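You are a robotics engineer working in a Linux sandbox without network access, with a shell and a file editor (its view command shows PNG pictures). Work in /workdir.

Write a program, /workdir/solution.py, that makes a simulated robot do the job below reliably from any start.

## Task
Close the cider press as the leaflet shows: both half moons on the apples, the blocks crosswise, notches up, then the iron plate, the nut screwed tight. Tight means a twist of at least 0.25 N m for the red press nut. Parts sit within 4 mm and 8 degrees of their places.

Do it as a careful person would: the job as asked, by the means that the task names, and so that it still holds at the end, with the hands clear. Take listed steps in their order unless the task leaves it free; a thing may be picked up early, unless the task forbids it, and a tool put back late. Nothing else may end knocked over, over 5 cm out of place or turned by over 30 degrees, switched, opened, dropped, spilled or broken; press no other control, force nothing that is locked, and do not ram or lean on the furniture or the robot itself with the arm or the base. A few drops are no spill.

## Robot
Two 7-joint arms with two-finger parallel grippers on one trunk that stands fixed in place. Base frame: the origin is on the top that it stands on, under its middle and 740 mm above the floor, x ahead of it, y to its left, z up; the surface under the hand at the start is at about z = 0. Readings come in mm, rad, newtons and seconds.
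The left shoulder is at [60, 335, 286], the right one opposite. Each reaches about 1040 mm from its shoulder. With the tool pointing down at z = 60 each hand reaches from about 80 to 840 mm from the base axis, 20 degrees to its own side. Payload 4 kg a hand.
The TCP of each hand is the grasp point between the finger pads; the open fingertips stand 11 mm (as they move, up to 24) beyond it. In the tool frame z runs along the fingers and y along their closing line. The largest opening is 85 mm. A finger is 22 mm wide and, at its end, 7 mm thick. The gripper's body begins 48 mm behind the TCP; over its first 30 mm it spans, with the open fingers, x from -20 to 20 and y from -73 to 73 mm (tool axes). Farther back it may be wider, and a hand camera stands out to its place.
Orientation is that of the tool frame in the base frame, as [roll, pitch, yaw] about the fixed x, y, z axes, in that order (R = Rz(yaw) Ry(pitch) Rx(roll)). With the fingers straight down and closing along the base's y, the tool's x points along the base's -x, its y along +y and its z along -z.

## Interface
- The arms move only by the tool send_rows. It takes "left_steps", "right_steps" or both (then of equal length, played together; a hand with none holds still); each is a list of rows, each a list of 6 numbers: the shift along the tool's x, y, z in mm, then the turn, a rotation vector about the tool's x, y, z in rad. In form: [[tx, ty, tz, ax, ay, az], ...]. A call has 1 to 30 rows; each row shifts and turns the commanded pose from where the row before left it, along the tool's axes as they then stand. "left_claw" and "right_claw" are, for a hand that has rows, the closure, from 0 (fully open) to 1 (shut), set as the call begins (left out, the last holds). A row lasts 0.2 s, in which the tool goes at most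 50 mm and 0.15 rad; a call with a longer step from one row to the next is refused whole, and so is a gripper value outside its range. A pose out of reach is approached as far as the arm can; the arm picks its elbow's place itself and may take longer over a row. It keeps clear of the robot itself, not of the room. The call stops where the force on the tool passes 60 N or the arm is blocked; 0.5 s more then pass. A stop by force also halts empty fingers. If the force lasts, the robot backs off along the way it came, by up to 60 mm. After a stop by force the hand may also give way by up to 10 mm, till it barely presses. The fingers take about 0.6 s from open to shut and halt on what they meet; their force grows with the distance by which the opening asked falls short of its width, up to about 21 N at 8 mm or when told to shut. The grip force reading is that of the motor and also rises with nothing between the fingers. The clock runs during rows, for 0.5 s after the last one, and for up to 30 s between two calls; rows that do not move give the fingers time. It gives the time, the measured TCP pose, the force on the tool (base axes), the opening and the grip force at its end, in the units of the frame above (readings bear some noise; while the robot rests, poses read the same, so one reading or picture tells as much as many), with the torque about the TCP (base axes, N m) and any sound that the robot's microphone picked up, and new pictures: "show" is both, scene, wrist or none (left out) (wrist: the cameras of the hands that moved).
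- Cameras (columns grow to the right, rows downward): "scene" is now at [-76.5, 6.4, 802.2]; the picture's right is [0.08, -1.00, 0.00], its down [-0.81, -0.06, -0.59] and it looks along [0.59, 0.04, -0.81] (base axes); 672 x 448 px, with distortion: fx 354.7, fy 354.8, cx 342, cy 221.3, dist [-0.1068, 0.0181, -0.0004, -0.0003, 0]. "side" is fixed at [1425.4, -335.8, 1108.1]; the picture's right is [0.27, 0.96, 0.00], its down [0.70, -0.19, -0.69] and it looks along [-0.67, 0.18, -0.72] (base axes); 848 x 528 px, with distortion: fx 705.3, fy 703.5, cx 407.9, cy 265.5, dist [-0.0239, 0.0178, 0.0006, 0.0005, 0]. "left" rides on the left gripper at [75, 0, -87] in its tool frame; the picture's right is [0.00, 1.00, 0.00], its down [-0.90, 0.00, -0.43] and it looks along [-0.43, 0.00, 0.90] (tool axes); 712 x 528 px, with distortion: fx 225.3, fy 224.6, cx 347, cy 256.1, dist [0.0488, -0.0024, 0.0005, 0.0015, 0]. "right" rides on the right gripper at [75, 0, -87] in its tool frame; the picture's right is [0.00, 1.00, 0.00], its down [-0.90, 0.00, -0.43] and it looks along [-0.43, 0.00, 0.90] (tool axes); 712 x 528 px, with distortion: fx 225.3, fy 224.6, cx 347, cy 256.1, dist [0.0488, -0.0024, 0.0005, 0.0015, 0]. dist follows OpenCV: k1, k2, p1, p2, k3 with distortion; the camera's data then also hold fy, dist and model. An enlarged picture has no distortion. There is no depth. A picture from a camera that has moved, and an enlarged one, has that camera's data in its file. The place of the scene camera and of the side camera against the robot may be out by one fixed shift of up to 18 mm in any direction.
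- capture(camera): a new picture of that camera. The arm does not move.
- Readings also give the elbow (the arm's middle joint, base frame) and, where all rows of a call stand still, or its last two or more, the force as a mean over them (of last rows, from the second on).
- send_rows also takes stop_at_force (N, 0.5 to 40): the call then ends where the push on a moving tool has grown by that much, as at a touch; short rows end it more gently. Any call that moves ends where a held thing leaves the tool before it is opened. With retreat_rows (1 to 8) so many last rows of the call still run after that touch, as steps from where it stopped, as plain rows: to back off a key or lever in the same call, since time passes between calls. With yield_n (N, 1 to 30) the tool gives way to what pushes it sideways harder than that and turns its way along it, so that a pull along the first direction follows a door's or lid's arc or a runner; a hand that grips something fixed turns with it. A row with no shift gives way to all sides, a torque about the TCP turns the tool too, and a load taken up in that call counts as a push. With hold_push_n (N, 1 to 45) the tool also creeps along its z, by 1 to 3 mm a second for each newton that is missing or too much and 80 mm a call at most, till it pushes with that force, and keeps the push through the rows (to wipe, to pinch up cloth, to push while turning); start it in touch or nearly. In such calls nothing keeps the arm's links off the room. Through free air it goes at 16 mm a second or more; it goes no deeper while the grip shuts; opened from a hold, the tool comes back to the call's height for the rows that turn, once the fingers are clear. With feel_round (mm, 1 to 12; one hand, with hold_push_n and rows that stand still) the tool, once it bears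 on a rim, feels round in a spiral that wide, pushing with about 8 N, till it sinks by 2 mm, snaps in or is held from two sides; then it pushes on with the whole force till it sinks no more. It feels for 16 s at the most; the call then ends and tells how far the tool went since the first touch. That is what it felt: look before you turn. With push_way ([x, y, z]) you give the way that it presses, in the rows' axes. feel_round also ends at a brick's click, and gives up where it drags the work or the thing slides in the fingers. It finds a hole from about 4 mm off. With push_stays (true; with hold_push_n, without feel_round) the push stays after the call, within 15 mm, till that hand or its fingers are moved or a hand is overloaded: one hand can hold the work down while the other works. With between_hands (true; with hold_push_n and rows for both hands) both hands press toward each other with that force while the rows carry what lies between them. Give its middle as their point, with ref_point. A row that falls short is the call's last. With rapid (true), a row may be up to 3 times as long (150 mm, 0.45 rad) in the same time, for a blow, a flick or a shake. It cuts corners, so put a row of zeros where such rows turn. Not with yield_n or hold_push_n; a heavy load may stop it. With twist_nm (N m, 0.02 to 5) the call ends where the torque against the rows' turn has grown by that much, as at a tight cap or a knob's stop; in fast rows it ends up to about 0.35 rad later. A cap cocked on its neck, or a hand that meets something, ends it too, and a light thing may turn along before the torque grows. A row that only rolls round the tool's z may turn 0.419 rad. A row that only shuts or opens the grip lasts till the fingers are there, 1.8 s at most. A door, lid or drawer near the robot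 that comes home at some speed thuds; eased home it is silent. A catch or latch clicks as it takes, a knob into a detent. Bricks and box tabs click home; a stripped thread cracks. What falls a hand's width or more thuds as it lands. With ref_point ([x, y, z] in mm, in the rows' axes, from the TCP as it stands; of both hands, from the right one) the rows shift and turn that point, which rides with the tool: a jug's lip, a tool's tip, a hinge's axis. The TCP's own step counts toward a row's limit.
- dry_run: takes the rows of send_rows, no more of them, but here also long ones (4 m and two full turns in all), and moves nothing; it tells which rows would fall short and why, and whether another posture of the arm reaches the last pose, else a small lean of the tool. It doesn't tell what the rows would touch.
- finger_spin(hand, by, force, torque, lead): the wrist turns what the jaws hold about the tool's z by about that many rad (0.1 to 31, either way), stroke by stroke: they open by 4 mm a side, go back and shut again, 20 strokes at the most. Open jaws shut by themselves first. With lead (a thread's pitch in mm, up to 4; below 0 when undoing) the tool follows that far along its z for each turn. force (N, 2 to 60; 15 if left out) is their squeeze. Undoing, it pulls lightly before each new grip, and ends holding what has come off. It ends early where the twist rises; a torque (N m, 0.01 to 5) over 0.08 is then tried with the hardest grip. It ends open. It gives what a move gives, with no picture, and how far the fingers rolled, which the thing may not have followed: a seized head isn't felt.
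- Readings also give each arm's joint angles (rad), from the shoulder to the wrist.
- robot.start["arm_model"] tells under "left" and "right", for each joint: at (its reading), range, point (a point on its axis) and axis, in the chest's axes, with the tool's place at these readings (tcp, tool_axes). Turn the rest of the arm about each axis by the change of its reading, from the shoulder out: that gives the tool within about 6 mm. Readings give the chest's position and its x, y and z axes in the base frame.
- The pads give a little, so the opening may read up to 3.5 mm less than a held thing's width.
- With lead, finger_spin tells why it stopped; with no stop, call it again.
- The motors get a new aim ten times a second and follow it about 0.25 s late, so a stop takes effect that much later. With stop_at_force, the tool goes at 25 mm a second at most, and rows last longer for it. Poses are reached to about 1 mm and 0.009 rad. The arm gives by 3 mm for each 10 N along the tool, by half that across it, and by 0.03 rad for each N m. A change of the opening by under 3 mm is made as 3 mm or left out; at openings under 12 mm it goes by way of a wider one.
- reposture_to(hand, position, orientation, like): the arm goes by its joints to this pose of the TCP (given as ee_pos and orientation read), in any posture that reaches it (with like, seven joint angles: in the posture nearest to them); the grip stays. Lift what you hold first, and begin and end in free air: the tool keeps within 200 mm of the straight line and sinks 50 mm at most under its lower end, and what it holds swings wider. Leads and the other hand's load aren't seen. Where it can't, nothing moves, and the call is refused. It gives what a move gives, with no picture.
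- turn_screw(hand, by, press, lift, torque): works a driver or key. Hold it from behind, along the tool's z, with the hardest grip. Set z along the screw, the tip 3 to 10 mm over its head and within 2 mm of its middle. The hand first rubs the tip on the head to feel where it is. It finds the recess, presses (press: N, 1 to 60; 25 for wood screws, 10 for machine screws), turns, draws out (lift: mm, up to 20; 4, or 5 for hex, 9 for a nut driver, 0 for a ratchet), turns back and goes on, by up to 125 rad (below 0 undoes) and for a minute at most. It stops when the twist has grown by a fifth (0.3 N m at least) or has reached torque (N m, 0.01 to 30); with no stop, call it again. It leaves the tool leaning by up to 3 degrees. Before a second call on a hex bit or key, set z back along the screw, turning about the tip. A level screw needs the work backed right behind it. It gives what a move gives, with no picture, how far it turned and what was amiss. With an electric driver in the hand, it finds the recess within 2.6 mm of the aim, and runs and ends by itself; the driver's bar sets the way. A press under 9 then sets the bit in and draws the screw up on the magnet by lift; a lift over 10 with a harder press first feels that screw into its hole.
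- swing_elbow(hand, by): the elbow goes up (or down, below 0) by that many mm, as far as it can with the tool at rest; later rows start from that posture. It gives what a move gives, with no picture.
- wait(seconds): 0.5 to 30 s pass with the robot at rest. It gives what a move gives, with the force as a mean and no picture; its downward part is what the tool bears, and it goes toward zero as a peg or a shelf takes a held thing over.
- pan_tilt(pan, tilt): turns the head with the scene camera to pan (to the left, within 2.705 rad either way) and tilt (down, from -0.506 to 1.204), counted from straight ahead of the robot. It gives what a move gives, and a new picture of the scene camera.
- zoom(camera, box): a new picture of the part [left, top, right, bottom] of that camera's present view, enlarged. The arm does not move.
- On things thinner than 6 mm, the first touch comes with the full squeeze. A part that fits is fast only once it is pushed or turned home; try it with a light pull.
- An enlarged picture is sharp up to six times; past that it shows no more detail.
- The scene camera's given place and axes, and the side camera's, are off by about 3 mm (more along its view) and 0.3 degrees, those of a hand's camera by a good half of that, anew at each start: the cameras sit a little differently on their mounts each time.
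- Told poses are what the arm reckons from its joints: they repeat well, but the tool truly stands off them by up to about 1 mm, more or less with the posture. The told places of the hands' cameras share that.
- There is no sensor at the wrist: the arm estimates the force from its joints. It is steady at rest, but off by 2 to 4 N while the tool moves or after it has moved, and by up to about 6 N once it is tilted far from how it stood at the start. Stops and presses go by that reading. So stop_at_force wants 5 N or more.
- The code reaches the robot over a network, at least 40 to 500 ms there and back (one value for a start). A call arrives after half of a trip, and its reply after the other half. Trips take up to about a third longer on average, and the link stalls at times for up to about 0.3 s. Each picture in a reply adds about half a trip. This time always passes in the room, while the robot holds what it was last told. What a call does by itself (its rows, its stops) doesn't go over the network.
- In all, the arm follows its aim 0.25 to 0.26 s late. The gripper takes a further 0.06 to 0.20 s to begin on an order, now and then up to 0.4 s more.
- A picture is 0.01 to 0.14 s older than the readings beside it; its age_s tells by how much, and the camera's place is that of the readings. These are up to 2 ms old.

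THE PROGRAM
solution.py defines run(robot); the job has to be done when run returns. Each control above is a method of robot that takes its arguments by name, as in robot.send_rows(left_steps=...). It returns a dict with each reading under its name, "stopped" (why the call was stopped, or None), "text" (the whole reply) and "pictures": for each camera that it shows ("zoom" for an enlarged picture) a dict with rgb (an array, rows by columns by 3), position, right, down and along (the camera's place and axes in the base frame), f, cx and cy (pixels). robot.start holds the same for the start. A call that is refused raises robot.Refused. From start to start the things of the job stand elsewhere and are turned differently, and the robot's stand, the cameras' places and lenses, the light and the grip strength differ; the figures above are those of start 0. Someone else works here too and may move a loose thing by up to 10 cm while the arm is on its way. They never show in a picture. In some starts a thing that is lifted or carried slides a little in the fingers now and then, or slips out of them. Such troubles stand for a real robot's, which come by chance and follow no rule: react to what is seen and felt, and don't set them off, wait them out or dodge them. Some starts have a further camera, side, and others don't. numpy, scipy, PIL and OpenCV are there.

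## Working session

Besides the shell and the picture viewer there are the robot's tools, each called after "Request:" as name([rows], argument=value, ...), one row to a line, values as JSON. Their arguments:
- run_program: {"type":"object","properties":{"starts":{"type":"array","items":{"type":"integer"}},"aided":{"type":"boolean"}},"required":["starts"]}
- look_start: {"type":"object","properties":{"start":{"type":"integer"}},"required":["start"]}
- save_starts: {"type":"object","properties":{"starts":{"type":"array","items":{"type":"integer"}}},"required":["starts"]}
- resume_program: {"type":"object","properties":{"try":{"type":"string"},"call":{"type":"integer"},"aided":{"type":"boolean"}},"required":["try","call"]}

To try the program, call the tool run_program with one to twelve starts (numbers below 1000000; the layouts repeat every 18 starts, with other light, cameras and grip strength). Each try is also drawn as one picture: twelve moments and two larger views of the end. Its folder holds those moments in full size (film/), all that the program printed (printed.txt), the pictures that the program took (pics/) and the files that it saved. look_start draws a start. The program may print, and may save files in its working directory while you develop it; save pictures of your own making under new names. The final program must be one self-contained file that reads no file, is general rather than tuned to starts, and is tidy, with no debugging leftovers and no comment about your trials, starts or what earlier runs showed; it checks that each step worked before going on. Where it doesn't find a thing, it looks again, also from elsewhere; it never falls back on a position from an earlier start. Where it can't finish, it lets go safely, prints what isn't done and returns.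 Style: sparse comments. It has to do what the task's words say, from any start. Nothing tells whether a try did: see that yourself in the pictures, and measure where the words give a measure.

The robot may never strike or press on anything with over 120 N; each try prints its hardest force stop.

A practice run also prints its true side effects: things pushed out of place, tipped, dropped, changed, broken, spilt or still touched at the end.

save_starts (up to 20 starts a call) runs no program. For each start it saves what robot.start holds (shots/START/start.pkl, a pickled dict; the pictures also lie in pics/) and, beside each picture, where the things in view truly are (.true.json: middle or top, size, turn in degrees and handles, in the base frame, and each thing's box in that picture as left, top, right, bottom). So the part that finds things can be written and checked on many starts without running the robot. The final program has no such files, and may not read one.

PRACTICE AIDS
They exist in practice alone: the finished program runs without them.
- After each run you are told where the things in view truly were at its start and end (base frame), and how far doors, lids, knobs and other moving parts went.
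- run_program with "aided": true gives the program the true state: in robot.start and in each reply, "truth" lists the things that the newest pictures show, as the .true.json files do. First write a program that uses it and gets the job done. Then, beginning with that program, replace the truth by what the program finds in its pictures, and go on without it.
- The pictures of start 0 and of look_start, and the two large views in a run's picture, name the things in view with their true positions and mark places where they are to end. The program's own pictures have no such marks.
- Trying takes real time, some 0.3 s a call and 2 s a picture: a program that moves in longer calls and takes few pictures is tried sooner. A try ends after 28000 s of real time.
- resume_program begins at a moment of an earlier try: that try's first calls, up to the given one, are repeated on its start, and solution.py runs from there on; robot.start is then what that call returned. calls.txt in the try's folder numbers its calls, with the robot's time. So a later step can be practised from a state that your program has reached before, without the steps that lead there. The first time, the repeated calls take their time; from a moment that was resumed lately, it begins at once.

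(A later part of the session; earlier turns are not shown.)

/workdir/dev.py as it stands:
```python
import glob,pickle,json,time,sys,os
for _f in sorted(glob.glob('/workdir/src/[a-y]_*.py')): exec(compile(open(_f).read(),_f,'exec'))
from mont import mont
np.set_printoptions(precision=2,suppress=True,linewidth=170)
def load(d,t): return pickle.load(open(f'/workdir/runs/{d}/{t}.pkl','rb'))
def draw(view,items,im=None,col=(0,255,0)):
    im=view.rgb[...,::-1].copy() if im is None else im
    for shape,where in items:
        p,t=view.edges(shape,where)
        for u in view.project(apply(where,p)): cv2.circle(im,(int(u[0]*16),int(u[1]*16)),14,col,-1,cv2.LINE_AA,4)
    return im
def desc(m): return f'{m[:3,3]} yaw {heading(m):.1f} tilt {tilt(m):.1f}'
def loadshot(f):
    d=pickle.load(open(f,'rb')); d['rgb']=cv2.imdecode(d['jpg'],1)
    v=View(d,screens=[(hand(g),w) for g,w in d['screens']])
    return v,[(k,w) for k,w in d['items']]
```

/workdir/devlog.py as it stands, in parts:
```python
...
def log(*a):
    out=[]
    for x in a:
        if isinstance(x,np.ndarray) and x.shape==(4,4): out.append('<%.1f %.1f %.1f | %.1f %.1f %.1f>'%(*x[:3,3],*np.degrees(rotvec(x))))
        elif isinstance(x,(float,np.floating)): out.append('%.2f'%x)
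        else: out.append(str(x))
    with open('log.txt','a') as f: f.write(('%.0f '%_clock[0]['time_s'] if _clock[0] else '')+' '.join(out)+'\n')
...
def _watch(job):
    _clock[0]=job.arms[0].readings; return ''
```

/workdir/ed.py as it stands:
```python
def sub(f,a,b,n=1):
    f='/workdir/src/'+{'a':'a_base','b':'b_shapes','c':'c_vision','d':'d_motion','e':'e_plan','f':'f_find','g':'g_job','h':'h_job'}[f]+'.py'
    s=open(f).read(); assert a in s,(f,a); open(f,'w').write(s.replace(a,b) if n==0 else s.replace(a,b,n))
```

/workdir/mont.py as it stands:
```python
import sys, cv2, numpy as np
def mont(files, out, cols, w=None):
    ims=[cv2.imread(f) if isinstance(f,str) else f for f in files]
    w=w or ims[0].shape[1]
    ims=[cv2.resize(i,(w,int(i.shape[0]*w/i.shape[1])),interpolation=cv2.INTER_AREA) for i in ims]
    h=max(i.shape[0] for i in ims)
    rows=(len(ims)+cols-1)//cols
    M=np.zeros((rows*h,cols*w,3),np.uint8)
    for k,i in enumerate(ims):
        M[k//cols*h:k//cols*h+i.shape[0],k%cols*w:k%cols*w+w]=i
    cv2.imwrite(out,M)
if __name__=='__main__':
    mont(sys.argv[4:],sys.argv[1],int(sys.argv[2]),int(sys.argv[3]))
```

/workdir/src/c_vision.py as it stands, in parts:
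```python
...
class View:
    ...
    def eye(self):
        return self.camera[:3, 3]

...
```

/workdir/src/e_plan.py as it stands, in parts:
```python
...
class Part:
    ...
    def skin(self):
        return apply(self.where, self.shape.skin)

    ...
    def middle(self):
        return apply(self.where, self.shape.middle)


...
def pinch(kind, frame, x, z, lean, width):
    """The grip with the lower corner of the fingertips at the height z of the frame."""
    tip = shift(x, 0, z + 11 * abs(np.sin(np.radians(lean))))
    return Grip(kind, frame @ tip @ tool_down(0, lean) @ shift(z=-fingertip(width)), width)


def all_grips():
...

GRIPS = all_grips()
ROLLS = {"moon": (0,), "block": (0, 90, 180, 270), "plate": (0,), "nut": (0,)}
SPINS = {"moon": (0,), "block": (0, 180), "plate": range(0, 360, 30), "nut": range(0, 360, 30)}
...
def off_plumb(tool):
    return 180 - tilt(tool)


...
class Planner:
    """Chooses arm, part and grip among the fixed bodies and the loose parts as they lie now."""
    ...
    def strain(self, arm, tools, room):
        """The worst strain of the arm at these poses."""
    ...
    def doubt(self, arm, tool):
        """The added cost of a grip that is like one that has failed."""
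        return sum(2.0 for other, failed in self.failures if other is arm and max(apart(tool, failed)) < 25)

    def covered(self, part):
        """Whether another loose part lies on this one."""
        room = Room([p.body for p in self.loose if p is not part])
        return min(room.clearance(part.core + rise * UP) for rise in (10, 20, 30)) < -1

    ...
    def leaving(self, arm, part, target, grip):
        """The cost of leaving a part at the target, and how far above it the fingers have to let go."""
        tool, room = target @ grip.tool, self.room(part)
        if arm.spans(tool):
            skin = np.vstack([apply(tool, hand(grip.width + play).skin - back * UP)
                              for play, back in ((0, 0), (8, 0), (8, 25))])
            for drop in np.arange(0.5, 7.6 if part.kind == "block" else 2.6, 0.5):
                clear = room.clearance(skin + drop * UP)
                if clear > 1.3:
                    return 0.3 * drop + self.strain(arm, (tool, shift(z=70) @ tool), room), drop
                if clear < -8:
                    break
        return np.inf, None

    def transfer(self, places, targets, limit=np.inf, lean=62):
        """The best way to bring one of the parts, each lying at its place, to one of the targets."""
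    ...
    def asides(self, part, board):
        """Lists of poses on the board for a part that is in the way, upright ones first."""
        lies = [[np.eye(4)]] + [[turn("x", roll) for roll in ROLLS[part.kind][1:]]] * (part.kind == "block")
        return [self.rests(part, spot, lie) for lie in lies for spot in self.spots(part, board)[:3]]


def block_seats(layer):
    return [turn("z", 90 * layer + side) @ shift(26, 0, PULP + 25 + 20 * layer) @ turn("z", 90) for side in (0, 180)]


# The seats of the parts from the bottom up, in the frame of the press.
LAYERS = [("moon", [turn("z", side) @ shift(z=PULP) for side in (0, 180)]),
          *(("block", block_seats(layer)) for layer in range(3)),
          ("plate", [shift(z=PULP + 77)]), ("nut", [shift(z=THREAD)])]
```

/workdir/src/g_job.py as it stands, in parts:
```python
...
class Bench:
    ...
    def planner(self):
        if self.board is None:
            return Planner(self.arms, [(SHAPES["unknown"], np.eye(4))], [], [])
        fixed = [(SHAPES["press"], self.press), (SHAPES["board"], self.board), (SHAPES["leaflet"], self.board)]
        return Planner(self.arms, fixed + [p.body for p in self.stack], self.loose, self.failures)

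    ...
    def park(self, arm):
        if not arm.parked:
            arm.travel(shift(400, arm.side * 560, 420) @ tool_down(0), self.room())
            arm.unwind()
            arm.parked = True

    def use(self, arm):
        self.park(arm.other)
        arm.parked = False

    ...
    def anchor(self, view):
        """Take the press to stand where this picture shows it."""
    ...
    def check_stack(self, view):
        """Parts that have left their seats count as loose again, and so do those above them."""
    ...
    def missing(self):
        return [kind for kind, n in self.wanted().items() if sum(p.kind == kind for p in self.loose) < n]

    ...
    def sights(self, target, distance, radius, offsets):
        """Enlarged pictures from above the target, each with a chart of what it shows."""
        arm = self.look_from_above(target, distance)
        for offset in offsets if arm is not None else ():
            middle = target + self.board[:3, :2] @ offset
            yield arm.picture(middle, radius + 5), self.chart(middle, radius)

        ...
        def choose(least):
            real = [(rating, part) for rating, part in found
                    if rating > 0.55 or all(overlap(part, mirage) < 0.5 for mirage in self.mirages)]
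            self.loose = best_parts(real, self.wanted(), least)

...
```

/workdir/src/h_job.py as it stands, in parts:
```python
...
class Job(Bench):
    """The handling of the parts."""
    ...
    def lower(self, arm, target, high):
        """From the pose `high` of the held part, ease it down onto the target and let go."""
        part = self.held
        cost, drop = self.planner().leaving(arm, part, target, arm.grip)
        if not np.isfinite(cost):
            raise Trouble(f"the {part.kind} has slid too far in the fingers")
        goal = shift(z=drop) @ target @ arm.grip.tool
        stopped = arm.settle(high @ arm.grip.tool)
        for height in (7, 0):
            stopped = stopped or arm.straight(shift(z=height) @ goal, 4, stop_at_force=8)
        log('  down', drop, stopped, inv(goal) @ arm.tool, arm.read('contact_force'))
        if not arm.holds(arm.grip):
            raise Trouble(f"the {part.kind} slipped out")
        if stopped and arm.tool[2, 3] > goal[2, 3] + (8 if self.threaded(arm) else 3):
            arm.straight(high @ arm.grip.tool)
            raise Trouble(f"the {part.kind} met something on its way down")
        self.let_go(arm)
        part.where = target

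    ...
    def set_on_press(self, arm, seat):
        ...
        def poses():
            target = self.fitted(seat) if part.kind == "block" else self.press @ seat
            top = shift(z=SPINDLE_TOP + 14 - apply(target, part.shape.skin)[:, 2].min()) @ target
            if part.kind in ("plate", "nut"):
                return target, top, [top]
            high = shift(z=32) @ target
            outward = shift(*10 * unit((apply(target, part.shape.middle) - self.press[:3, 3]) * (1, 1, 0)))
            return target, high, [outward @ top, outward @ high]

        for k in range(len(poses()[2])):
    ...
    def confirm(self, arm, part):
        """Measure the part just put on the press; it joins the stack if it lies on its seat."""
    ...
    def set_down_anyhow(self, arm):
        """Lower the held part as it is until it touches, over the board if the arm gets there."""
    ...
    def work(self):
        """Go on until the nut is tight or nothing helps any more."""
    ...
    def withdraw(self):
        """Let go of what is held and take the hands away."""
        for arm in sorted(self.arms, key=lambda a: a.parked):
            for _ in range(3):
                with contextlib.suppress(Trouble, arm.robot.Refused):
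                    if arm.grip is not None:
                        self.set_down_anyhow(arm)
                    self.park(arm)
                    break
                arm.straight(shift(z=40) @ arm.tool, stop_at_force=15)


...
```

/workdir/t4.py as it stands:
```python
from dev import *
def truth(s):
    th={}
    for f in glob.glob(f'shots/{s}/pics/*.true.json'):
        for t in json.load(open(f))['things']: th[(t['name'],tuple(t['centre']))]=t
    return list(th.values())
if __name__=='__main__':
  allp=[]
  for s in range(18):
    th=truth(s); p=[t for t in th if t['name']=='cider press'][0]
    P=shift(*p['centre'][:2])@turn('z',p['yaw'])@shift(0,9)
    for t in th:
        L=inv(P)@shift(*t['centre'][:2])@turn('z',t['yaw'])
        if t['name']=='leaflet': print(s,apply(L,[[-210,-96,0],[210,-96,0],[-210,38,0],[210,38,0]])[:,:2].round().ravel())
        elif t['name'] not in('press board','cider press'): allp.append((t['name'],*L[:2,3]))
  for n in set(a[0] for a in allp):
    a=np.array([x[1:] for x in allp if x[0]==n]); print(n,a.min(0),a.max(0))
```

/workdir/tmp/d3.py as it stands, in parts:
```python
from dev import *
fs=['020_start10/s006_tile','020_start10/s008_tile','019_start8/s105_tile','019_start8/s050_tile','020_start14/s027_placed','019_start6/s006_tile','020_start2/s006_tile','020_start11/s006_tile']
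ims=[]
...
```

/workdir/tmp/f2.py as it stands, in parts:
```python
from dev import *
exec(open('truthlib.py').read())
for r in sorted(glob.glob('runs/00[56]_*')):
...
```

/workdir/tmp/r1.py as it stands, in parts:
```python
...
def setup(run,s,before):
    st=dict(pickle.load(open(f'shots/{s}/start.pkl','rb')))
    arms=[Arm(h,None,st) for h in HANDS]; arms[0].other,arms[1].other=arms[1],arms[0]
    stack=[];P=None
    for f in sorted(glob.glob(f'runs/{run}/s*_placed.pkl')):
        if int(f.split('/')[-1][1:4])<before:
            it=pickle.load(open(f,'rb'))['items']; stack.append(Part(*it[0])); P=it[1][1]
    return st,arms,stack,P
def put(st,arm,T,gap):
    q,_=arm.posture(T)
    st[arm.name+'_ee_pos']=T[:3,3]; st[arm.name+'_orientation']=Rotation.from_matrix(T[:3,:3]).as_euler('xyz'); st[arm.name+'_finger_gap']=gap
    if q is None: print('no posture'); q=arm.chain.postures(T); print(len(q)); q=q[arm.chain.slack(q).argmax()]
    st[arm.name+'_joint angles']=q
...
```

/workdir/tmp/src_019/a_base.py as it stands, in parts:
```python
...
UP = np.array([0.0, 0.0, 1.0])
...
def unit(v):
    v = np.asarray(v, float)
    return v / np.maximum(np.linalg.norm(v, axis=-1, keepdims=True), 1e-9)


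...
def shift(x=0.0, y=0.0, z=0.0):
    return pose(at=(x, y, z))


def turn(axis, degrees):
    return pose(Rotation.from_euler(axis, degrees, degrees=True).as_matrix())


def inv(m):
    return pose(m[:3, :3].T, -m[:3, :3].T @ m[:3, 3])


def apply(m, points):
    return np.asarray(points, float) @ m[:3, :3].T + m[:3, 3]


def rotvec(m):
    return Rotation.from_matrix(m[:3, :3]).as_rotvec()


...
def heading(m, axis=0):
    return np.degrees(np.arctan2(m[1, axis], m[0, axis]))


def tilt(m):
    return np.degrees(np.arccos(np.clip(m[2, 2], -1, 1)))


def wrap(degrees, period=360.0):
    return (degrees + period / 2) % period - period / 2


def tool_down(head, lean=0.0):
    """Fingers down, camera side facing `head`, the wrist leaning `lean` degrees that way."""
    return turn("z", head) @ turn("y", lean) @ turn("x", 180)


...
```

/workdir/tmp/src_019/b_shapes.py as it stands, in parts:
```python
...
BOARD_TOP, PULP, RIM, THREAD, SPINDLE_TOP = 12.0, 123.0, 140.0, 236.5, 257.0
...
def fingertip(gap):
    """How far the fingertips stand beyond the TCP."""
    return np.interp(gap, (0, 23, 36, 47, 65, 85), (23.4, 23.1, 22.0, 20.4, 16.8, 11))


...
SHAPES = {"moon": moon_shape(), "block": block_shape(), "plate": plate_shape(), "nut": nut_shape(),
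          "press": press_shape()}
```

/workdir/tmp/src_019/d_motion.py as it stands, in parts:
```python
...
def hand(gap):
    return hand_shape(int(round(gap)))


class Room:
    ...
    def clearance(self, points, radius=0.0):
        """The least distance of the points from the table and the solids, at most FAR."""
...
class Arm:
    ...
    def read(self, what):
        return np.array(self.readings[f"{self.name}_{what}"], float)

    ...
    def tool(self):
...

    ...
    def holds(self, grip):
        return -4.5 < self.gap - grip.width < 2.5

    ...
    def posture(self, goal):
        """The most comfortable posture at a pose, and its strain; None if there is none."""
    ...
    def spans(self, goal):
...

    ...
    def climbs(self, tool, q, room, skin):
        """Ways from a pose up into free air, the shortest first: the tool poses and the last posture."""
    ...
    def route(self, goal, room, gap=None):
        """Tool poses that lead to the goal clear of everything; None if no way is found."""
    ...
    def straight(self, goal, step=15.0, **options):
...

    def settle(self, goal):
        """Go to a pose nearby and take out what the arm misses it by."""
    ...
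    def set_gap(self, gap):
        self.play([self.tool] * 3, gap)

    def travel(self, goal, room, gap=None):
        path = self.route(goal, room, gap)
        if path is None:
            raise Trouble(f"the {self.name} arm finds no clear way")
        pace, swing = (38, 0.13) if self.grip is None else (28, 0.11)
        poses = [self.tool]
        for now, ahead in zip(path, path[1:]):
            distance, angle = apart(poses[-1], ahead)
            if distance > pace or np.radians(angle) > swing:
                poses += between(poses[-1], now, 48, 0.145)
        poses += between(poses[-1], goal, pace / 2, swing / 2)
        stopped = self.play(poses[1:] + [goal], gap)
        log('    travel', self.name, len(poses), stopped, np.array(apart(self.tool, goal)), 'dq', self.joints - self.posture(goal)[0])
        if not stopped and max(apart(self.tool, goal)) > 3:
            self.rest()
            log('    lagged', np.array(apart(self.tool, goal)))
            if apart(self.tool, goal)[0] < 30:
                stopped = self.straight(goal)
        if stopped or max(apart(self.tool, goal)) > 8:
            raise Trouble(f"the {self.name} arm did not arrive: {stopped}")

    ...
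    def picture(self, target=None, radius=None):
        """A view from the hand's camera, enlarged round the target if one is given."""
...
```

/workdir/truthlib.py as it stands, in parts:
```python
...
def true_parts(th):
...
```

```bash
cd /workdir && cat > /tmp/e.py <<'EOF'
from ed import sub
sub('e','''        if arm.spans(tool):
            skin''','''        rise = 70 if target[2, 3] < 100 else SPINDLE_TOP + 22 - apply(target, part.shape.skin)[:, 2].min()
        if arm.spans(tool):
            skin''')
sub('e','''(tool, shift(z=70) @ tool), room), drop''','''(tool, shift(z=rise) @ tool), room), drop''')
EOF
./py /tmp/e.py; grep -E '^(79|8[0-5])[0-9] ' runs/019_start6/log.txt | cut -c1-200; cat > tmp/r2.py <<'EOF'
from dev import *
sys.path.insert(0,'tmp')
from r1 import setup,put
from t4 import truth
exec(open('truthlib.py').read())
hs=sorted(glob.glob('runs/019_start6/s*_hold.pkl'))
for f in hs:
    d=pickle.load(open(f,'rb')); w=d['items'][0][1]
    if np.hypot(w[0,3]-579,w[1,3]+283)<15 and tilt(w)>60: break
print(f); n=int(f.split('/')[-1][1:4])
st,arms,stack,P=setup('019_start6',6,n)
gap,T=d['screens'][0]; arm=arms[1]
put(st,arms[0],shift(400,560,420)@tool_down(0),60); put(st,arm,T,gap)
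part=Part('block',pickle.load(open(f'runs/019_start6/s{n-1:03d}_locate.pkl','rb'))['items'][0][1])
print(desc(part.where),part.where[2,:3],len(stack))
_,loose=true_parts(truth(6)); loose=[p for p in loose if p.kind in('plate','nut')]+[part]
fixed=[(SHAPES[k],P) for k in('press','board','leaflet')]+[p.body for p in stack]
pl=Planner(arms,fixed,loose,[])
plan,direct=pl.choose([part],[P@s for s in LAYERS[3][1]],P)
print(plan.arm.name,plan.cost,direct,desc(plan.target),off_plumb(part.where@plan.grip.tool),off_plumb(plan.target@plan.grip.tool))
arm=plan.arm
T=shift(z=40)@part.where@plan.grip.tool; put(st,arm,T,24); arm.grip=plan.grip
room=pl.room(part); goal=shift(z=35)@plan.target@plan.grip.tool
q,s=arm.posture(goal); print(q,s,arm.joints)
U=arm.climbs(T,arm.joints,room,arm.skin()); D=arm.climbs(goal,q,room,arm.skin())
print(' ups',[len(a) for a,_ in U],'downs',[len(a) for a,_ in D], arm.route(goal,room) is not None)
EOF
./py tmp/r2.py
```

```text
791     travel left 18 None [1.04 0.14] dq [ 0.73 -0.09  0.87  0.02 -0.12 -0.01  0.13]
798 survey 7 [('b', 0.69, 90), ('p', 0.63, 0), ('n', 0.48, 5)] rest []
798 BLOCK right False cost 13.20 area 296 [ 579.15 -283.41   25.46] tilt 90 lean 31/60
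806     travel left 16 None [1.84 0.19] dq [ 0.28  0.    0.38  0.   -0.09  0.01  0.09]
812     travel right 25 None [1.58 0.33] dq [-0.05  0.02 -0.23  0.    0.18 -0.   -0.07]
813   locate 0.68 <-1.4 0.6 -0.7 | -3.8 -0.0 1.1> gap -0.3
819   locate 0.71 <0.1 0.3 0.9 | 4.1 -0.1 -1.8> gap -0.9
826   at None <-0.2 -0.7 0.5 | 0.1 0.3 0.0> [-3.7  0.2 -1.1]
828   shut 24.00 29.5 [-3.7  0.3 -1.1]
831   hold 0.65 <0.4 0.4 -0.2 | 0.1 -0.4 -0.1> gap 24.00
831 TROUBLE the right arm finds no clear way
846     travel right 59 None [1.02 0.45] dq [ 0.26  0.09  0.84  0.01 -0.71  0.01  0.34]
847   hold 0.68 <0.2 0.1 -0.1 | -0.1 -0.1 -0.1> gap 24.00
851   down 0.50 None <0.9 0.3 -0.8 | -0.1 -0.2 -0.0> [ 1.3 -1.7 -1. ]
858     travel right 13 None [1.34 0.27] dq [ 0.34  0.06  0.82  0.03 -0.48  0.07  0.29]
runs/019_start6/s105_hold.pkl
[ 580.26 -284.16   24.45] yaw 152.6 tilt 89.4 [ 0.02 -1.    0.01] 7
right 14.19288468238414 False [485.36 111.86  64.18] yaw -120.0 tilt 90.0 31.359809809482073 60.000000000000014
[1.28 1.12 0.   1.19 1.03 1.38 0.83] 0.0001507664497382283 [-0.11  1.14 -0.19  0.83 -0.07  1.68  2.65]
 ups [1, 2, 4, 6, 9, 13, 18] downs [1, 2, 4, 6, 9, 13, 18] True
```

```bash
cd /workdir && cat > /tmp/e.py <<'EOF'
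from ed import sub
sub('d','''        path = self.route(goal, room, gap)
        if path is None:
''','''        path = self.route(goal, room, gap)
        if path is None and self.posture(goal)[0] is not None:
            self.straight(shift(z=40) @ self.tool, stop_at_force=15)
            log('    rose', self.name)
            path = self.route(goal, room, gap)
        if path is None:
''')
sub('h','''            for _ in range(3):
                with contextlib.suppress(Trouble, arm.robot.Refused):
                    if arm.grip is not None:
                        self.set_down_anyhow(arm)
                    self.park(arm)
                    break
                arm.straight(shift(z=40) @ arm.tool, stop_at_force=15)
''','''            for _ in range(3):
                with contextlib.suppress(Trouble, arm.robot.Refused):
                    if arm.grip is not None:
                        self.set_down_anyhow(arm)
                    self.park(arm)
''')
# first layer: middle of the channel
sub('e','''def block_seats(layer):
    return [turn("z", 90 * layer + side) @ shift(26, 0, PULP + 25 + 20 * layer) @ turn("z", 90) for side in (0, 180)]
''','''def block_seats(layer):
    """The lowest blocks go midway between the knobs and the ribs of the moons, the others into notches."""
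    seat = shift(26 if layer else 25.4, 0, PULP + 25 + 20 * layer) @ turn("z", 90)
    return [turn("z", 90 * layer + side) @ seat for side in (0, 180)]
''')
sub('h','''            high = shift(z=32) @ target
            outward = shift(*10 * unit((apply(target, part.shape.middle) - self.press[:3, 3]) * (1, 1, 0)))
            return target, high, [outward @ top, outward @ high]
''','''            outward = unit((apply(target, part.shape.middle) - self.press[:3, 3]) * (1, 1, 0))
            past_knobs = 0.8 * outward * (len(self.stack) in (2, 3))
            high = shift(*32 * UP + past_knobs) @ target
            return target, high, [shift(*10 * outward) @ station for station in (top, high)]
''')
sub('h','''        stopped = arm.settle(high @ arm.grip.tool)
        for height in (7, 0):
            stopped = stopped or arm.straight(shift(z=height) @ goal, 4, stop_at_force=8)
''','''        above = high @ arm.grip.tool
        stopped = arm.settle(above)
        for stage in (shift(z=goal[2, 3] + 7 - above[2, 3]) @ above, goal):
            stopped = stopped or arm.straight(stage, 4, stop_at_force=8)
''')
sub('h','''            arm.straight(high @ arm.grip.tool)
''','''            arm.straight(above)
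''')
# makeshift grips
sub('e','''GRIPS = all_grips()
''','''def makeshift_grips():
    """Skew or shallow grips that get a block from a place where no square grip fits."""
    return [pinch("block", turn("x", roll) @ turn("z", end), x, z, lean, 24)
            for roll in range(0, 360, 90) + np.arange(-24, 25, 12)[:, None] for ...]


GRIPS = all_grips()
''')
EOF
echo; sed -n 1,30p truthlib.py
```

```text
KINDS={'half moon plate':'moon','oak block':'block','iron pressure plate':'plate','red press nut':'nut'}
def true_press(th):
    p=[t for t in th if t['name']=='cider press'][0]
    return shift(*p['centre'][:2])@turn('z',p['yaw'])@shift(0,9)
def true_guesses(t):
    k=KINDS[t['name']]; out=[]
    for R in ([np.eye(4)] if not t['tilt'] else [turn('z',a)@turn('x',t['tilt'])@turn('z',-a) for a in range(0,360,90 if t['tilt']>40 else 30)]):
        out.append(shift(*t['centre'])@turn('z',t['yaw'])@R@shift(*-SHAPES[k].middle))
    return k,out
def true_parts(th):
    P=true_press(th); room=Room([(SHAPES['board'],P)]); parts=[]
    for t in th:
        if t['name'] in KINDS:
            k,g=true_guesses(t)
            def bad(m):
                p=apply(m,SHAPES[k].skin); return abs(room.clearance(p))+0.3*abs(p[:,2].max()-t['foot_top_z'][1])
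            parts.append(Part(k,min(g,key=bad)))
    return P,parts
```

```bash
cd /workdir && python3 - <<'EOF'
s=open('/tmp/e.py').read()
s=s[:s.index('# makeshift grips')]
s+='''
sub('e',"""GRIPS = all_grips()
""",\'\'\'def makeshift_grips():
    """Skew or shallow grips, to fetch a part from a place where no good grip fits."""
    block = [(x, z, lean) for x, z in ((0, -2), (-38, -1), (-43, 3), (-43, 7), (-43, 8.5)) for lean in (0, -30)]
    grips = [pinch("block", turn("x", roll + skew) @ turn("z", end), *how, 24)
             for roll in (0, 90, 180, 270) for skew in range(-24, 25, 12) for end in (0, 180) for how in block]
    grips += [pinch("moon", shift(y=38) @ turn("z", head), 0, 15.5, lean, 34)
              for head in (0, 180) for lean in range(-45, 31, 15)]
    grips += [pinch("nut", shift(z=12) @ turn("x", skew) @ turn("z", head), 0, -4, 0, 36)
              for head in (0, 180) for skew in (-18, -9, 9, 18)]
    return [g for g in grips if g.area > 10]


GRIPS, MAKESHIFT = all_grips(), makeshift_grips()
\'\'\')
sub('e','def transfer(self, places, targets, limit=np.inf, lean=62):','def transfer(self, places, targets, limit=np.inf, lean=62, grips=GRIPS):')
sub('e','itertools.product(places, GRIPS)','itertools.product(places, grips)')
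sub('h',"""        for part in sorted(strays or around, key=lambda p: -p.middle[2]):
            for rests in planner.asides(part, self.board) if not planner.covered(part) else ():
                plan = planner.transfer([(part, part.where)], rests)
                if plan is not None:
                    return plan, False
""","""        for movers, grips in ((strays or around, GRIPS), (parts, MAKESHIFT)):
            for part in sorted(movers, key=lambda p: -p.middle[2]):
                for rests in planner.asides(part, self.board) if not planner.covered(part) else ():
                    plan = planner.transfer([(part, part.where)], rests, grips=grips)
                    if plan is not None:
                        return plan, False
""")
sub('h',"""        for swings, slides in (((0,), (0,)), (range(-16, 17, 8), (-6, 0, 6)), (range(-72, 73, 12), (-8, 0, 8))):
            if seen.share < 0.48 and arm.holds(grip):
                starts = (pads @ shift(x, 0, z) @ turn("y", swing) @ inv(pads) @ tool @ inv(grip.tool)
                          for swing in swings for x in slides for z in slides)
""","""        for axis, swings, slides in (("x", range(-24, 25, 6) if grip in MAKESHIFT else (0,), (0,)),
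                                     ("y", range(-16, 17, 8), (-6, 0, 6)), ("y", range(-72, 73, 12), (-8, 0, 8))):
            if seen.share < 0.48 and arm.holds(grip):
                starts = (pads @ shift(x, 0, z) @ turn(axis, swing) @ inv(pads) @ tool @ inv(grip.tool)
                          for swing in swings for x in slides for z in slides)
""")
'''
open('/tmp/e.py','w').write(s)
EOF
./py /tmp/e.py && cat > tmp/r3.py <<'EOF'
from dev import *
sys.path.insert(0,'tmp')
from r1 import setup,put
from t4 import truth
exec(open('truthlib.py').read())
print(len(GRIPS),len(MAKESHIFT))
def show(plan,part):
    if plan is None: print('none'); return
    T=part.where@plan.grip.tool
    print(plan.arm.name,'cost %.1f'%plan.cost,'area',plan.grip.area,'open',plan.opening,'lean %.0f/%.0f'%(off_plumb(T),off_plumb(plan.target@plan.grip.tool)),'tip',apply(plan.grip.tool,fingertip(24)*UP),'y',plan.grip.tool[:3,1],'z',plan.grip.tool[:3,2])
st,arms,stack,P=setup('020_start14',14,28)
print([ (p.kind,desc(inv(P)@p.where)) for p in stack])
part=stack.pop()
fixed=[(SHAPES[k],P) for k in('press','board','leaflet')]+[p.body for p in stack]
for w in (part.where,P@LAYERS[1][1][0]@shift(5),P@LAYERS[1][1][1]@shift(-5)):
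    part.where=w
    pl=Planner(arms,fixed,[part],[]); t=time.time()
    print(pl.transfer([(part,w)],pl.asides(part,P)[0])); show(pl.transfer([(part,w)],pl.asides(part,P)[0],grips=MAKESHIFT),part); print(time.time()-t)
st,arms,stack,P=setup('020_start16',16,28)
fixed=[(SHAPES[k],P) for k in('press','board','leaflet')]
for kind,z in (('block',24),('moon',12),('nut',12)):
  for x in (772,800,830):
    part=Part(kind,shift(x,-181,z)@turn('z',{'moon':0}.get(kind,-84))@shift(*-SHAPES[kind].middle*(1,1,0)))
    pl=Planner(arms,fixed,[part],[]); t=time.time(); print(kind,x,pl.transfer([(part,part.where)],pl.asides(part,P)[0]) is not None,end=' ')
    show(pl.transfer([(part,part.where)],pl.asides(part,P)[0],grips=MAKESHIFT),part)
EOF
./py tmp/r3.py
```

```text
694 284
[('moon', '[ -0.11   0.99 122.87] yaw -0.2 tilt 0.3'), ('moon', '[ -0.8    0.6  122.43] yaw -180.0 tilt 0.5'), ('block', '[ 25.59  -0.19 149.8 ] yaw -90.3 tilt 12.5')]
None
left cost 11.2 area 24 open 48 lean 1/12 tip [-43.     1.46   6.85] y [ 0.   -0.98  0.21] z [ 0.   -0.21 -0.98]
0.66615891456604
None
left cost 5.9 area 48 open 48 lean 0/0 tip [-43.    0.    8.5] y [ 0. -1.  0.] z [ 0. -0. -1.]
0.557145357131958
None
left cost 5.9 area 48 open 48 lean 0/0 tip [-43.    0.    8.5] y [ 0. -1.  0.] z [ 0. -0. -1.]
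0.5656299591064453
block 772 True right cost 1.5 area 220 open 48 lean 12/12 tip [ 0.    0.42 -1.96] y [0.   0.98 0.21] z [ 0.    0.21 -0.98]
block 800 False right cost 1.5 area 220 open 48 lean 12/12 tip [ 0.    0.42 -1.96] y [0.   0.98 0.21] z [ 0.    0.21 -0.98]
block 830 False right cost 2.3 area 220 open 48 lean 12/12 tip [ 0.    0.42 -1.96] y [0.   0.98 0.21] z [ 0.    0.21 -0.98]
moon 772 True right cost 1.4 area 276 open 58 lean 15/15 tip [ 0.22 38.   17.53] y [-0. -1.  0.] z [ 0.26 -0.   -0.97]
moon 800 False right cost 1.4 area 276 open 58 lean 15/15 tip [ 0.22 38.   17.53] y [-0. -1.  0.] z [ 0.26 -0.   -0.97]
moon 830 False right cost 1.4 area 276 open 58 lean 15/15 tip [ 0.22 38.   17.53] y [-0. -1.  0.] z [ 0.26 -0.   -0.97]
nut 772 True right cost 1.8 area 164 open 60 lean 9/9 tip [0.   0.78 7.05] y [0.   0.99 0.16] z [ 0.    0.16 -0.99]
nut 800 True right cost 1.8 area 164 open 60 lean 9/9 tip [0.   0.78 7.05] y [0.   0.99 0.16] z [ 0.    0.16 -0.99]
nut 830 False none
```

```bash
cd /workdir && ./mk && grep -E ' 30[3-9]\.' runs/020_start14/calls.txt; ./lg 020_start16 | grep -m3 -B3 "no grip"
```

```text
144 303.8 s send_rows
145 305.0 s wait
146 305.2 s zoom
724   hold 0.63 <0.2 -0.1 -0.3 | -0.0 -0.2 0.1> gap 24.10
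730   down 0.50 None <0.5 0.6 -0.3 | -0.4 0.2 -0.3> [-0.1  1.1  3.6]
735   PLACED 0.57 <-0.3 0.5 0.3 | -0.0 -0.3 -0.0>
735 TROUBLE no grip brings a block to its place
--
780 BLOCK left True cost 5.95 area 244 [ 773.21 -180.88   23.41] tilt 3 lean 42/45
795   locate 0.54 <-1.1 -1.4 1.5 | -4.1 -2.1 -1.1> gap -0.0
795 CHANGED
795 TROUBLE no grip brings a block to its place
--
847 BLOCK right False cost 5.61 area 336 [ 773.08 -180.68   23.84] tilt 1 lean 15/15
858   locate 0.65 <0.9 -1.6 0.4 | -4.5 2.2 0.3> gap -1.3
858 CHANGED
858 TROUBLE no grip brings a block to its place
```

```bash
cd /workdir && grep -E ' 73[3-6]\.' runs/020_start16/calls.txt
```

```text
312 734.0 s send_rows
313 735.3 s wait
314 735.7 s zoom
```

Request:
resume_program(try="020_start14", call=146)

```text
start 14: the program ran to its end; ended at 6458 s after 1183 calls; force stops 0; side effects: none; picture: runs/022_start14/film.png
truly, at the start (base frame, mm): cider press middle [448.0, -117.0, 135.0], turned 136.0 degrees; half moon plate middle [484.0, 71.0, 28.0], turned 136.0 degrees; half moon plate middle [366.0, 187.0, 28.0], turned 136.0 degrees; oak block middle [688.0, -93.0, 24.0], turned 136.0 degrees; oak block middle [594.0, -14.0, 24.0], turned -76.0 degrees; oak block middle [591.0, -313.0, 24.0], turned -47.0 degrees; oak block middle [579.0, -180.0, 24.0], turned -143.0 degrees; oak block middle [745.0, -226.0, 24.0], turned 136.0 degrees; oak block middle [664.0, -186.0, 24.0], turned 42.0 degrees; iron pressure plate middle [301.0, -13.0, 25.0], turned -157.0 degrees; red press nut middle [214.0, 186.0, 13.0], turned 113.0 degrees; press board middle [472.0, -91.0, 6.0], turned 136.0 degrees; leaflet middle [476.0, -526.0, 133.0], turned 135.0 degrees
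truly, at the end (base frame, mm): cider press middle [448.0, -117.0, 135.0], turned 136.0 degrees; half moon plate middle [415.0, -149.0, 138.0], turned 135.0 degrees; half moon plate middle [466.0, -99.0, 138.0], turned -44.0 degrees; oak block middle [688.0, -93.0, 24.0], turned 136.0 degrees; oak block middle [423.0, -106.0, 150.0], turned 45.0 degrees; oak block middle [591.0, -313.0, 24.0], turned -47.0 degrees; oak block middle [579.0, -180.0, 24.0], turned -143.0 degrees; oak block middle [745.0, -226.0, 24.0], turned 136.0 degrees; oak block middle [664.0, -186.0, 24.0], turned 42.0 degrees; iron pressure plate middle [301.0, -13.0, 25.0], turned -157.0 degrees; red press nut middle [214.0, 186.0, 13.0], turned 113.0 degrees; leaflet middle [476.0, -526.0, 133.0], turned 135.0 degrees
Looking again: a moon is missing
Looking again: a moon is missing
Looking again: a moon is missing
Looking again: a moon is missing
Looking again: a moon is missing
Looking again: a moon is missing
Looking again: a moon is missing
Looking again: a moon is missing
Looking again: a moon is missing
Looking again: a moon is missing
Looking again: a moon is missing
Looking again: a moon is missing
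Looking again: a moon is missing
Not done: still to be put on: 2 moon, 6 block, 1 plate, 1 nut; the nut is not tight.
```

```bash
cd /workdir && cat > /tmp/e.py <<'EOF'
from ed import sub
sub('g','''        into_press = []
        if self.stack or self.lost_at is not None:
            into_press = list(self.sights(top + 30 * UP, 260, 130, [(0, 0)]))
            while into_press and not self.check_stack(into_press[0][0]):
                pass
''','''        into_press = list(self.sights(top + 30 * UP, 260, 130, [(0, 0)]))
        while into_press and not self.check_stack(into_press[0][0]):
            pass
''')
EOF
./py /tmp/e.py; cat > tmp/x2.py <<'EOF'
def run(robot):
    job = Job(robot)
    log('START', _watch(job))
    for arm in job.arms:
        job.press = job.board = shift(439.8, -126.7, 0) @ turn('z', 135.7)
    for seat in LAYERS[0][1]:
        p = Part('moon', job.press @ seat); p.seat = seat; job.stack.append(p)
    job.loose.append(Part('block', job.press @ LAYERS[1][1][0] @ shift(z=1.8) @ turn('x', 12)))
    n = [0]
    seats = job.open_seats
    def stop():
        if len(job.stack) >= 4: job.tight = True
        return seats()
    job.open_seats = stop
    try:
        job.work()
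    finally:
        job.withdraw()
    log('END', job.tight, len(job.stack))
EOF
./py - <<'EOF'
from dev import *
it=pickle.load(open(sorted(glob.glob('runs/020_start14/s*_placed.pkl'))[-1],'rb'))['items']
print(desc(it[1][1]), desc(inv(it[1][1])@it[0][1]), np.degrees(rotvec(inv(it[1][1]@LAYERS[1][1][0]@turn('z',180))@it[0][1])))
EOF
```

```text
[ 441.04 -123.02    0.1 ] yaw 135.8 tilt 0.0 [ 25.59  -0.19 149.8 ] yaw -90.3 tilt 12.5 [12.5   0.04 -0.27]
```

```bash
cd /workdir && ls -l --time-style=full-iso runs/022_start14/{s001*.jpg,log.txt,film.png}; cat > tmp/x2.py <<'EOF'
def run(robot):
    job = Job(robot)
    log('START', _watch(job))
    job.press = job.board = shift(441, -123, 0) @ turn('z', 135.8)
    for seat in LAYERS[0][1]:
        p = Part('moon', job.press @ seat); p.seat = seat; job.stack.append(p)
    job.loose.append(Part('block', job.press @ LAYERS[1][1][0] @ turn('z', 180) @ shift(z=1.8) @ turn('x', 12.5)))
    n = [0]
    seats = job.open_seats
    hands = job.free_hands
    def stop():
        n[0] += 1
        if len(job.stack) >= 4 or n[0] > 6: raise KeyError
        hands()
    job.free_hands = stop
    try:
        job.work()
    except KeyError:
        pass
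    job.withdraw()
    log('END', job.tight, len(job.stack))
EOF
./mk tmp/x2.py
```

```text
-rw-r--r-- 1 agent agent 1910836 1970-01-01 00:00:00.000000000 +0000 runs/022_start14/film.png
-rw-r--r-- 1 agent agent  102363 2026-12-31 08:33:26.662996299 +0000 runs/022_start14/log.txt
-rw-r--r-- 1 agent agent   99201 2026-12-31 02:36:34.620863648 +0000 runs/022_start14/s001_press.jpg
```

Request:
resume_program(try="020_start14", call=146)

```text
start 14: the program ran to its end; ended at 626 s after 97 calls; force stops 0; side effects: none; picture: runs/023_start14/film.png
truly, at the start (base frame, mm): cider press middle [448.0, -117.0, 135.0], turned 136.0 degrees; half moon plate middle [484.0, 71.0, 28.0], turned 136.0 degrees; half moon plate middle [366.0, 187.0, 28.0], turned 136.0 degrees; oak block middle [688.0, -93.0, 24.0], turned 136.0 degrees; oak block middle [594.0, -14.0, 24.0], turned -76.0 degrees; oak block middle [591.0, -313.0, 24.0], turned -47.0 degrees; oak block middle [579.0, -180.0, 24.0], turned -143.0 degrees; oak block middle [745.0, -226.0, 24.0], turned 136.0 degrees; oak block middle [664.0, -186.0, 24.0], turned 42.0 degrees; iron pressure plate middle [301.0, -13.0, 25.0], turned -157.0 degrees; red press nut middle [214.0, 186.0, 13.0], turned 113.0 degrees; press board middle [472.0, -91.0, 6.0], turned 136.0 degrees; leaflet middle [476.0, -526.0, 133.0], turned 135.0 degrees
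truly, at the end (base frame, mm): cider press middle [448.0, -117.0, 135.0], turned 136.0 degrees; half moon plate middle [415.0, -149.0, 138.0], turned 135.0 degrees; half moon plate middle [466.0, -99.0, 138.0], turned -44.0 degrees; oak block middle [688.0, -93.0, 24.0], turned 136.0 degrees; oak block middle [423.0, -106.0, 150.0], turned 45.0 degrees; oak block middle [591.0, -313.0, 24.0], turned -47.0 degrees; oak block middle [579.0, -180.0, 24.0], turned -143.0 degrees; oak block middle [745.0, -226.0, 24.0], turned 136.0 degrees; oak block middle [664.0, -186.0, 24.0], turned 42.0 degrees; iron pressure plate middle [301.0, -13.0, 25.0], turned -157.0 degrees; red press nut middle [214.0, 186.0, 13.0], turned 113.0 degrees; leaflet middle [476.0, -526.0, 133.0], turned 135.0 degrees
Looking again: the block is not where it was
```

```bash
cd /workdir; ./lg $(ls -t runs | head -1)
```

```text
305 START 
317 press [ 441. -123.    0.] 0.67 <439.8 -126.7 -4.8 | -0.0 -0.0 9.6>
337   offset right [ 440.39 -126.25    0.     -0.     -4.35] 0.43
399   offset left [ 440.81 -122.97    1.12   -1.56   -1.06] 0.48
411 survey 2 [('b', 0.61, 3), ('b', 0.61, 3), ('b', 0.58, 2), ('p', 0.58, 1), ('b', 0.56, 9), ('b', 0.55, 2), ('b', 0.51, 3), ('n', 0.5, 4)] rest []
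411 BLOCK left False cost 3.67 area 88 [ 420.47 -104.01  149.74] tilt 9 lean 6/12
424   locate 0.57 <0.6 -2.1 3.1 | 4.0 6.1 -0.4> gap 124.3
424 CHANGED
424 BLOCK left False cost 3.65 area 88 [ 422.52 -105.47  152.62] tilt 12 lean 2/12
442   locate 0.57 <0.1 -0.4 -1.7 | 0.0 -3.6 0.6> gap 123.5
442 CHANGED
442 BLOCK right False cost 8.42 area 40 [ 422.53 -105.49  150.89] tilt 12 lean 12/24
468   locate 0.59 <2.1 2.6 -2.2 | -0.0 1.6 -0.4> gap 122.8
468 CHANGED
468 BLOCK right False cost 7.53 area 40 [ 421.86 -101.84  149.28] tilt 12 lean 12/24
492   locate 0.36 <-4.0 4.7 7.3 | 86.4 -0.1 -2.4> gap 130.1
492 TROUBLE the block is not where it was
498 press [ 440.81 -122.97    0.  ] 0.66 <443.5 -126.1 -0.4 | -0.0 -0.0 9.6>
556   closer block [123.0, 140.0, 160] [(0.57, array([ 426., -109.,  151.])), (0.57, array([ 426., -109.,  151.])), (0.36, array([ 428., -110.,  173.])), (0.15, array([414., -90., 173.])), (0.31, array([ 428., 
556 survey 2 [('p', 0.68, 0), ('b', 0.6, 2), ('b', 0.58, 1), ('b', 0.57, 9), ('b', 0.55, 4), ('b', 0.54, 3), ('n', 0.5, 4), ('b', 0.47, 2)] rest []
556 BLOCK left False cost 5.69 area 88 [ 425.81 -108.66  150.65] tilt 9 lean 7/12
594   locate 0.58 <-0.1 -5.0 -0.7 | -8.2 -6.8 -0.6> gap 122.7
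594 CHANGED
594 BLOCK left False cost 9.47 area 40 [ 422.32 -105.04  150.57] tilt 16 lean 8/24
615   locate 0.57 <0.2 0.3 -1.1 | 3.6 1.1 0.6> gap 123.1
615 CHANGED
625     lagged [3.76 0.26]
626 END False 2
```

```bash
cd /workdir && cat > /tmp/e.py <<'EOF'
from ed import sub
sub('e','((0, -2), (-38, -1), (-43, 3), (-43, 7), (-43, 8.5))','((0, -2), (-38, -1), (-43, 3), (-43, 8.5))')
sub('h','''    def next_transfer(self, kind, seats):
''','''    def nudge(self, part, seat):
        """With shut fingers, push home a block that lies askew among the moons' knobs. Returns whether it was tried."""
        off, room = inv(self.press @ seat) @ part.where, self.planner().room(part)
        if (np.abs(off[:3, 3]) > (25, 8, 7)).any() or tilt(off) > 30 or abs(wrap(heading(off), 180)) > 12:
            return False
        side = np.array([np.sign(off[0, 3]), 0, 0] if abs(off[0, 3]) > 2.5 else [0, -1, 0])
        tip = seat @ shift(*side * (63, 22.5, 0) + (fingertip(0) - 2) * UP)
        outward = (self.press @ seat)[:3, :3] @ side
        tools = [tip @ tool_down(np.degrees(np.arctan2(*side[1::-1])) + end) for end in (0, 180)]
        clear, above = (shift(*(12 + abs(off[0, 3])) * outward + rise * UP) for rise in (0, 45))
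        cost, arm, tool = min(((self.planner().strain(arm, (at, above @ at), room) + self.planner().doubt(arm, at), arm, tool)
                               for arm in self.arms for tool in tools for at in [self.press @ tool]
                               if room.clearance(apply(at, hand(0).skin)) > 2), key=lambda o: o[0], default=(np.inf,) * 3)
        log('NUDGE', off, cost)
        if cost > 3.9:
            return False
        self.failures.append((arm, self.press @ tool))
        self.use(arm)
        arm.travel(above @ self.press @ tool, self.room(), 0)
        self.anchor(arm.picture(apply(self.press, RIM * UP), 90))
        for goal in (above, clear, np.eye(4)):
            stopped = arm.straight(goal @ self.press @ tool, 4, stop_at_force=7)
            log('  push', stopped, inv(self.press @ tool) @ arm.tool, arm.read('contact_force'))
            if stopped:
                break
        arm.straight(above @ self.press @ tool)
        arm.set_gap(60)
        part.where = self.press @ seat
        self.confirm(arm, part)
        return True

    def next_transfer(self, kind, seats):
''')
sub('h','''        plan, direct = self.next_transfer(kind, seats)
''','''        blocks = [p for p in self.loose if p.kind == "block" and len(self.stack) in (2, 3)]
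        if any(self.nudge(part, seat) for part in blocks for seat in seats):
            return
        plan, direct = self.next_transfer(kind, seats)
''')
sub('h','''                known = False
            idle_steps''','''                known = False
                idle_steps += 3 * bool(self.missing())
            idle_steps''')
EOF
./py /tmp/e.py && sed -i 's/n\[0\] > 6/n[0] > 3/' tmp/x2.py && ./mk tmp/x2.py && ./py - <<'EOF'
from dev import *
print(LAYERS[1][1][0].round(2))
EOF
```

```text
[[  0.   -1.    0.   25.4]
 [  1.    0.    0.    0. ]
 [  0.    0.    1.  148. ]
 [  0.    0.    0.    1. ]]
```

Request:
resume_program(try="020_start14", call=146)

```text
start 14: the program ran to its end; ended at 611 s after 122 calls; force stops 0; side effects: none; picture: runs/024_start14/film.png
truly, at the start (base frame, mm): cider press middle [448.0, -117.0, 135.0], turned 136.0 degrees; half moon plate middle [484.0, 71.0, 28.0], turned 136.0 degrees; half moon plate middle [366.0, 187.0, 28.0], turned 136.0 degrees; oak block middle [688.0, -93.0, 24.0], turned 136.0 degrees; oak block middle [594.0, -14.0, 24.0], turned -76.0 degrees; oak block middle [591.0, -313.0, 24.0], turned -47.0 degrees; oak block middle [579.0, -180.0, 24.0], turned -143.0 degrees; oak block middle [745.0, -226.0, 24.0], turned 136.0 degrees; oak block middle [664.0, -186.0, 24.0], turned 42.0 degrees; iron pressure plate middle [301.0, -13.0, 25.0], turned -157.0 degrees; red press nut middle [214.0, 186.0, 13.0], turned 113.0 degrees; press board middle [472.0, -91.0, 6.0], turned 136.0 degrees; leaflet middle [476.0, -526.0, 133.0], turned 135.0 degrees
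truly, at the end (base frame, mm): cider press middle [448.0, -117.0, 135.0], turned 136.0 degrees; half moon plate middle [415.0, -149.0, 138.0], turned 135.0 degrees; half moon plate middle [466.0, -99.0, 138.0], turned -44.0 degrees; oak block middle [688.0, -93.0, 24.0], turned 136.0 degrees; oak block middle [423.0, -106.0, 148.0], turned 45.0 degrees; oak block middle [617.0, -336.0, 24.0], turned -46.0 degrees; oak block middle [579.0, -180.0, 24.0], turned -143.0 degrees; oak block middle [745.0, -226.0, 24.0], turned 136.0 degrees; oak block middle [665.0, -190.0, 24.0], turned 41.0 degrees; iron pressure plate middle [301.0, -13.0, 25.0], turned -157.0 degrees; red press nut middle [214.0, 186.0, 13.0], turned 113.0 degrees; leaflet middle [476.0, -526.0, 133.0], turned 135.0 degrees
Looking again: the block did not come up
Looking again: the block does not sit in the fingers as expected
```

```bash
cd /workdir; ./lg $(ls -t runs | head -1)
```

```text
305 START 
317 press [ 441. -123.    0.] 0.65 <440.0 -126.7 -4.8 | -0.0 -0.0 9.6>
336   offset right [ 440.96 -126.69   -0.      0.01   -4.  ] 0.40
402   offset left [ 441.12 -123.05    1.43   -1.51   -1.26] 0.15
415 survey 2 [('b', 0.62, 3), ('b', 0.6, 3), ('b', 0.58, 2), ('p', 0.58, 1), ('b', 0.56, 9), ('b', 0.54, 1), ('n', 0.51, 4), ('b', 0.5, 3)] rest []
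415 NUDGE <1.8 -3.2 2.2 | 6.3 13.2 179.0> 0.00
426   push None <-14.2 -0.5 -44.8 | -0.4 0.1 -0.3> [ 3.8 -0.2  0.3]
429   push None <-14.2 -0.0 -0.5 | -0.2 -0.1 0.0> [ 1.3 -0.3  1.2]
431   push None <-0.1 0.0 0.6 | 0.5 -0.2 0.0> [1.6 0.4 1.4]
436   PLACED 0.63 <0.1 0.8 -0.1 | -0.0 -0.0 -0.6>
436 BLOCK right True cost 3.70 area 180 [ 659.13 -186.09   25.17] tilt 1 lean 1/0
457   locate 0.55 <-2.3 6.4 -1.2 | -0.7 1.2 0.1> gap 0.0
466   locate 0.52 <-0.0 0.1 -0.0 | 0.0 0.0 0.0> gap 0.0
476   at None <-0.2 0.8 0.6 | -0.0 -0.1 0.4> [0.8 0.8 2.2]
478   shut 24.10 28.3 [0.8 0.7 2.7]
480 TROUBLE the block did not come up
480 LOST block [-204.72  -67.02   89.44]
485 press [ 441.25 -122.97   -0.04] 0.66 <444.0 -126.1 -0.3 | -0.0 -0.0 9.6>
488   stack block 0.47 <0.1 -0.3 -0.1 | -0.0 0.1 -0.1>
541 survey 3 [('p', 0.68, 0), ('b', 0.61, 2), ('b', 0.57, 1), ('b', 0.55, 2), ('b', 0.53, 2), ('n', 0.5, 4), ('b', 0.48, 2)] rest []
541 BLOCK right True cost 3.70 area 180 [ 596.13 -315.69   23.46] tilt 1 lean 1/0
566   locate 0.56 <3.4 -2.1 0.4 | 1.4 0.2 -0.2> gap -0.1
576   locate 0.53 <0.2 0.2 -0.1 | -0.0 -0.0 0.2> gap -0.1
583   at None <0.7 -0.7 0.3 | -0.3 0.2 -0.4> [0.  0.1 0.9]
585   shut 24.40 27.4 [-0.1  0.1  1.6]
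588   hold 0.21 <-1.1 0.6 0.2 | 0.3 0.9 0.9> gap 24.10
588 TROUBLE the block does not sit in the fingers as expected
610 END False 3
```

```bash
cd /workdir && ls runs/024_start14/*.jpg | tail -5; N=$(ls runs/024_start14/*_hold.jpg | head -1); M=$(ls runs/024_start14/*_locate.jpg | tail -1); ./py mont.py tmp/a.png 3 600 $M $(ls runs/024_start14/*_hold.jpg); tail -12 runs/024_start14/log.txt | cut -c1-220
```

```text
runs/024_start14/s022_tile.jpg
runs/024_start14/s023_tile.jpg
runs/024_start14/s024_locate.jpg
runs/024_start14/s025_locate.jpg
runs/024_start14/s026_hold.jpg
541 BLOCK right True cost 3.70 area 180 [ 596.13 -315.69   23.46] tilt 1 lean 1/0
560     travel left 19 None [1.05 0.12] dq [ 0.24  0.    0.34  0.01 -0.08  0.01  0.08]
565     travel right 23 None [0.75 0.22] dq [-0.34  0.11 -0.67 -0.02  0.55  0.09 -0.39]
566   locate 0.56 <3.4 -2.1 0.4 | 1.4 0.2 -0.2> gap -0.1
576   locate 0.53 <0.2 0.2 -0.1 | -0.0 -0.0 0.2> gap -0.1
583   at None <0.7 -0.7 0.3 | -0.3 0.2 -0.4> [0.  0.1 0.9]
585   shut 24.40 27.4 [-0.1  0.1  1.6]
588   hold 0.21 <-1.1 0.6 0.2 | 0.3 0.9 0.9> gap 24.10
588 TROUBLE the block does not sit in the fingers as expected
597     travel right 3 None [0.55 0.23] dq [-0.3   0.1  -0.63 -0.02  0.56  0.09 -0.37]
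610     travel right 28 None [1.68 0.24] dq [-0.12  0.   -0.17 -0.    0.04  0.   -0.03]
610 END False 3
```

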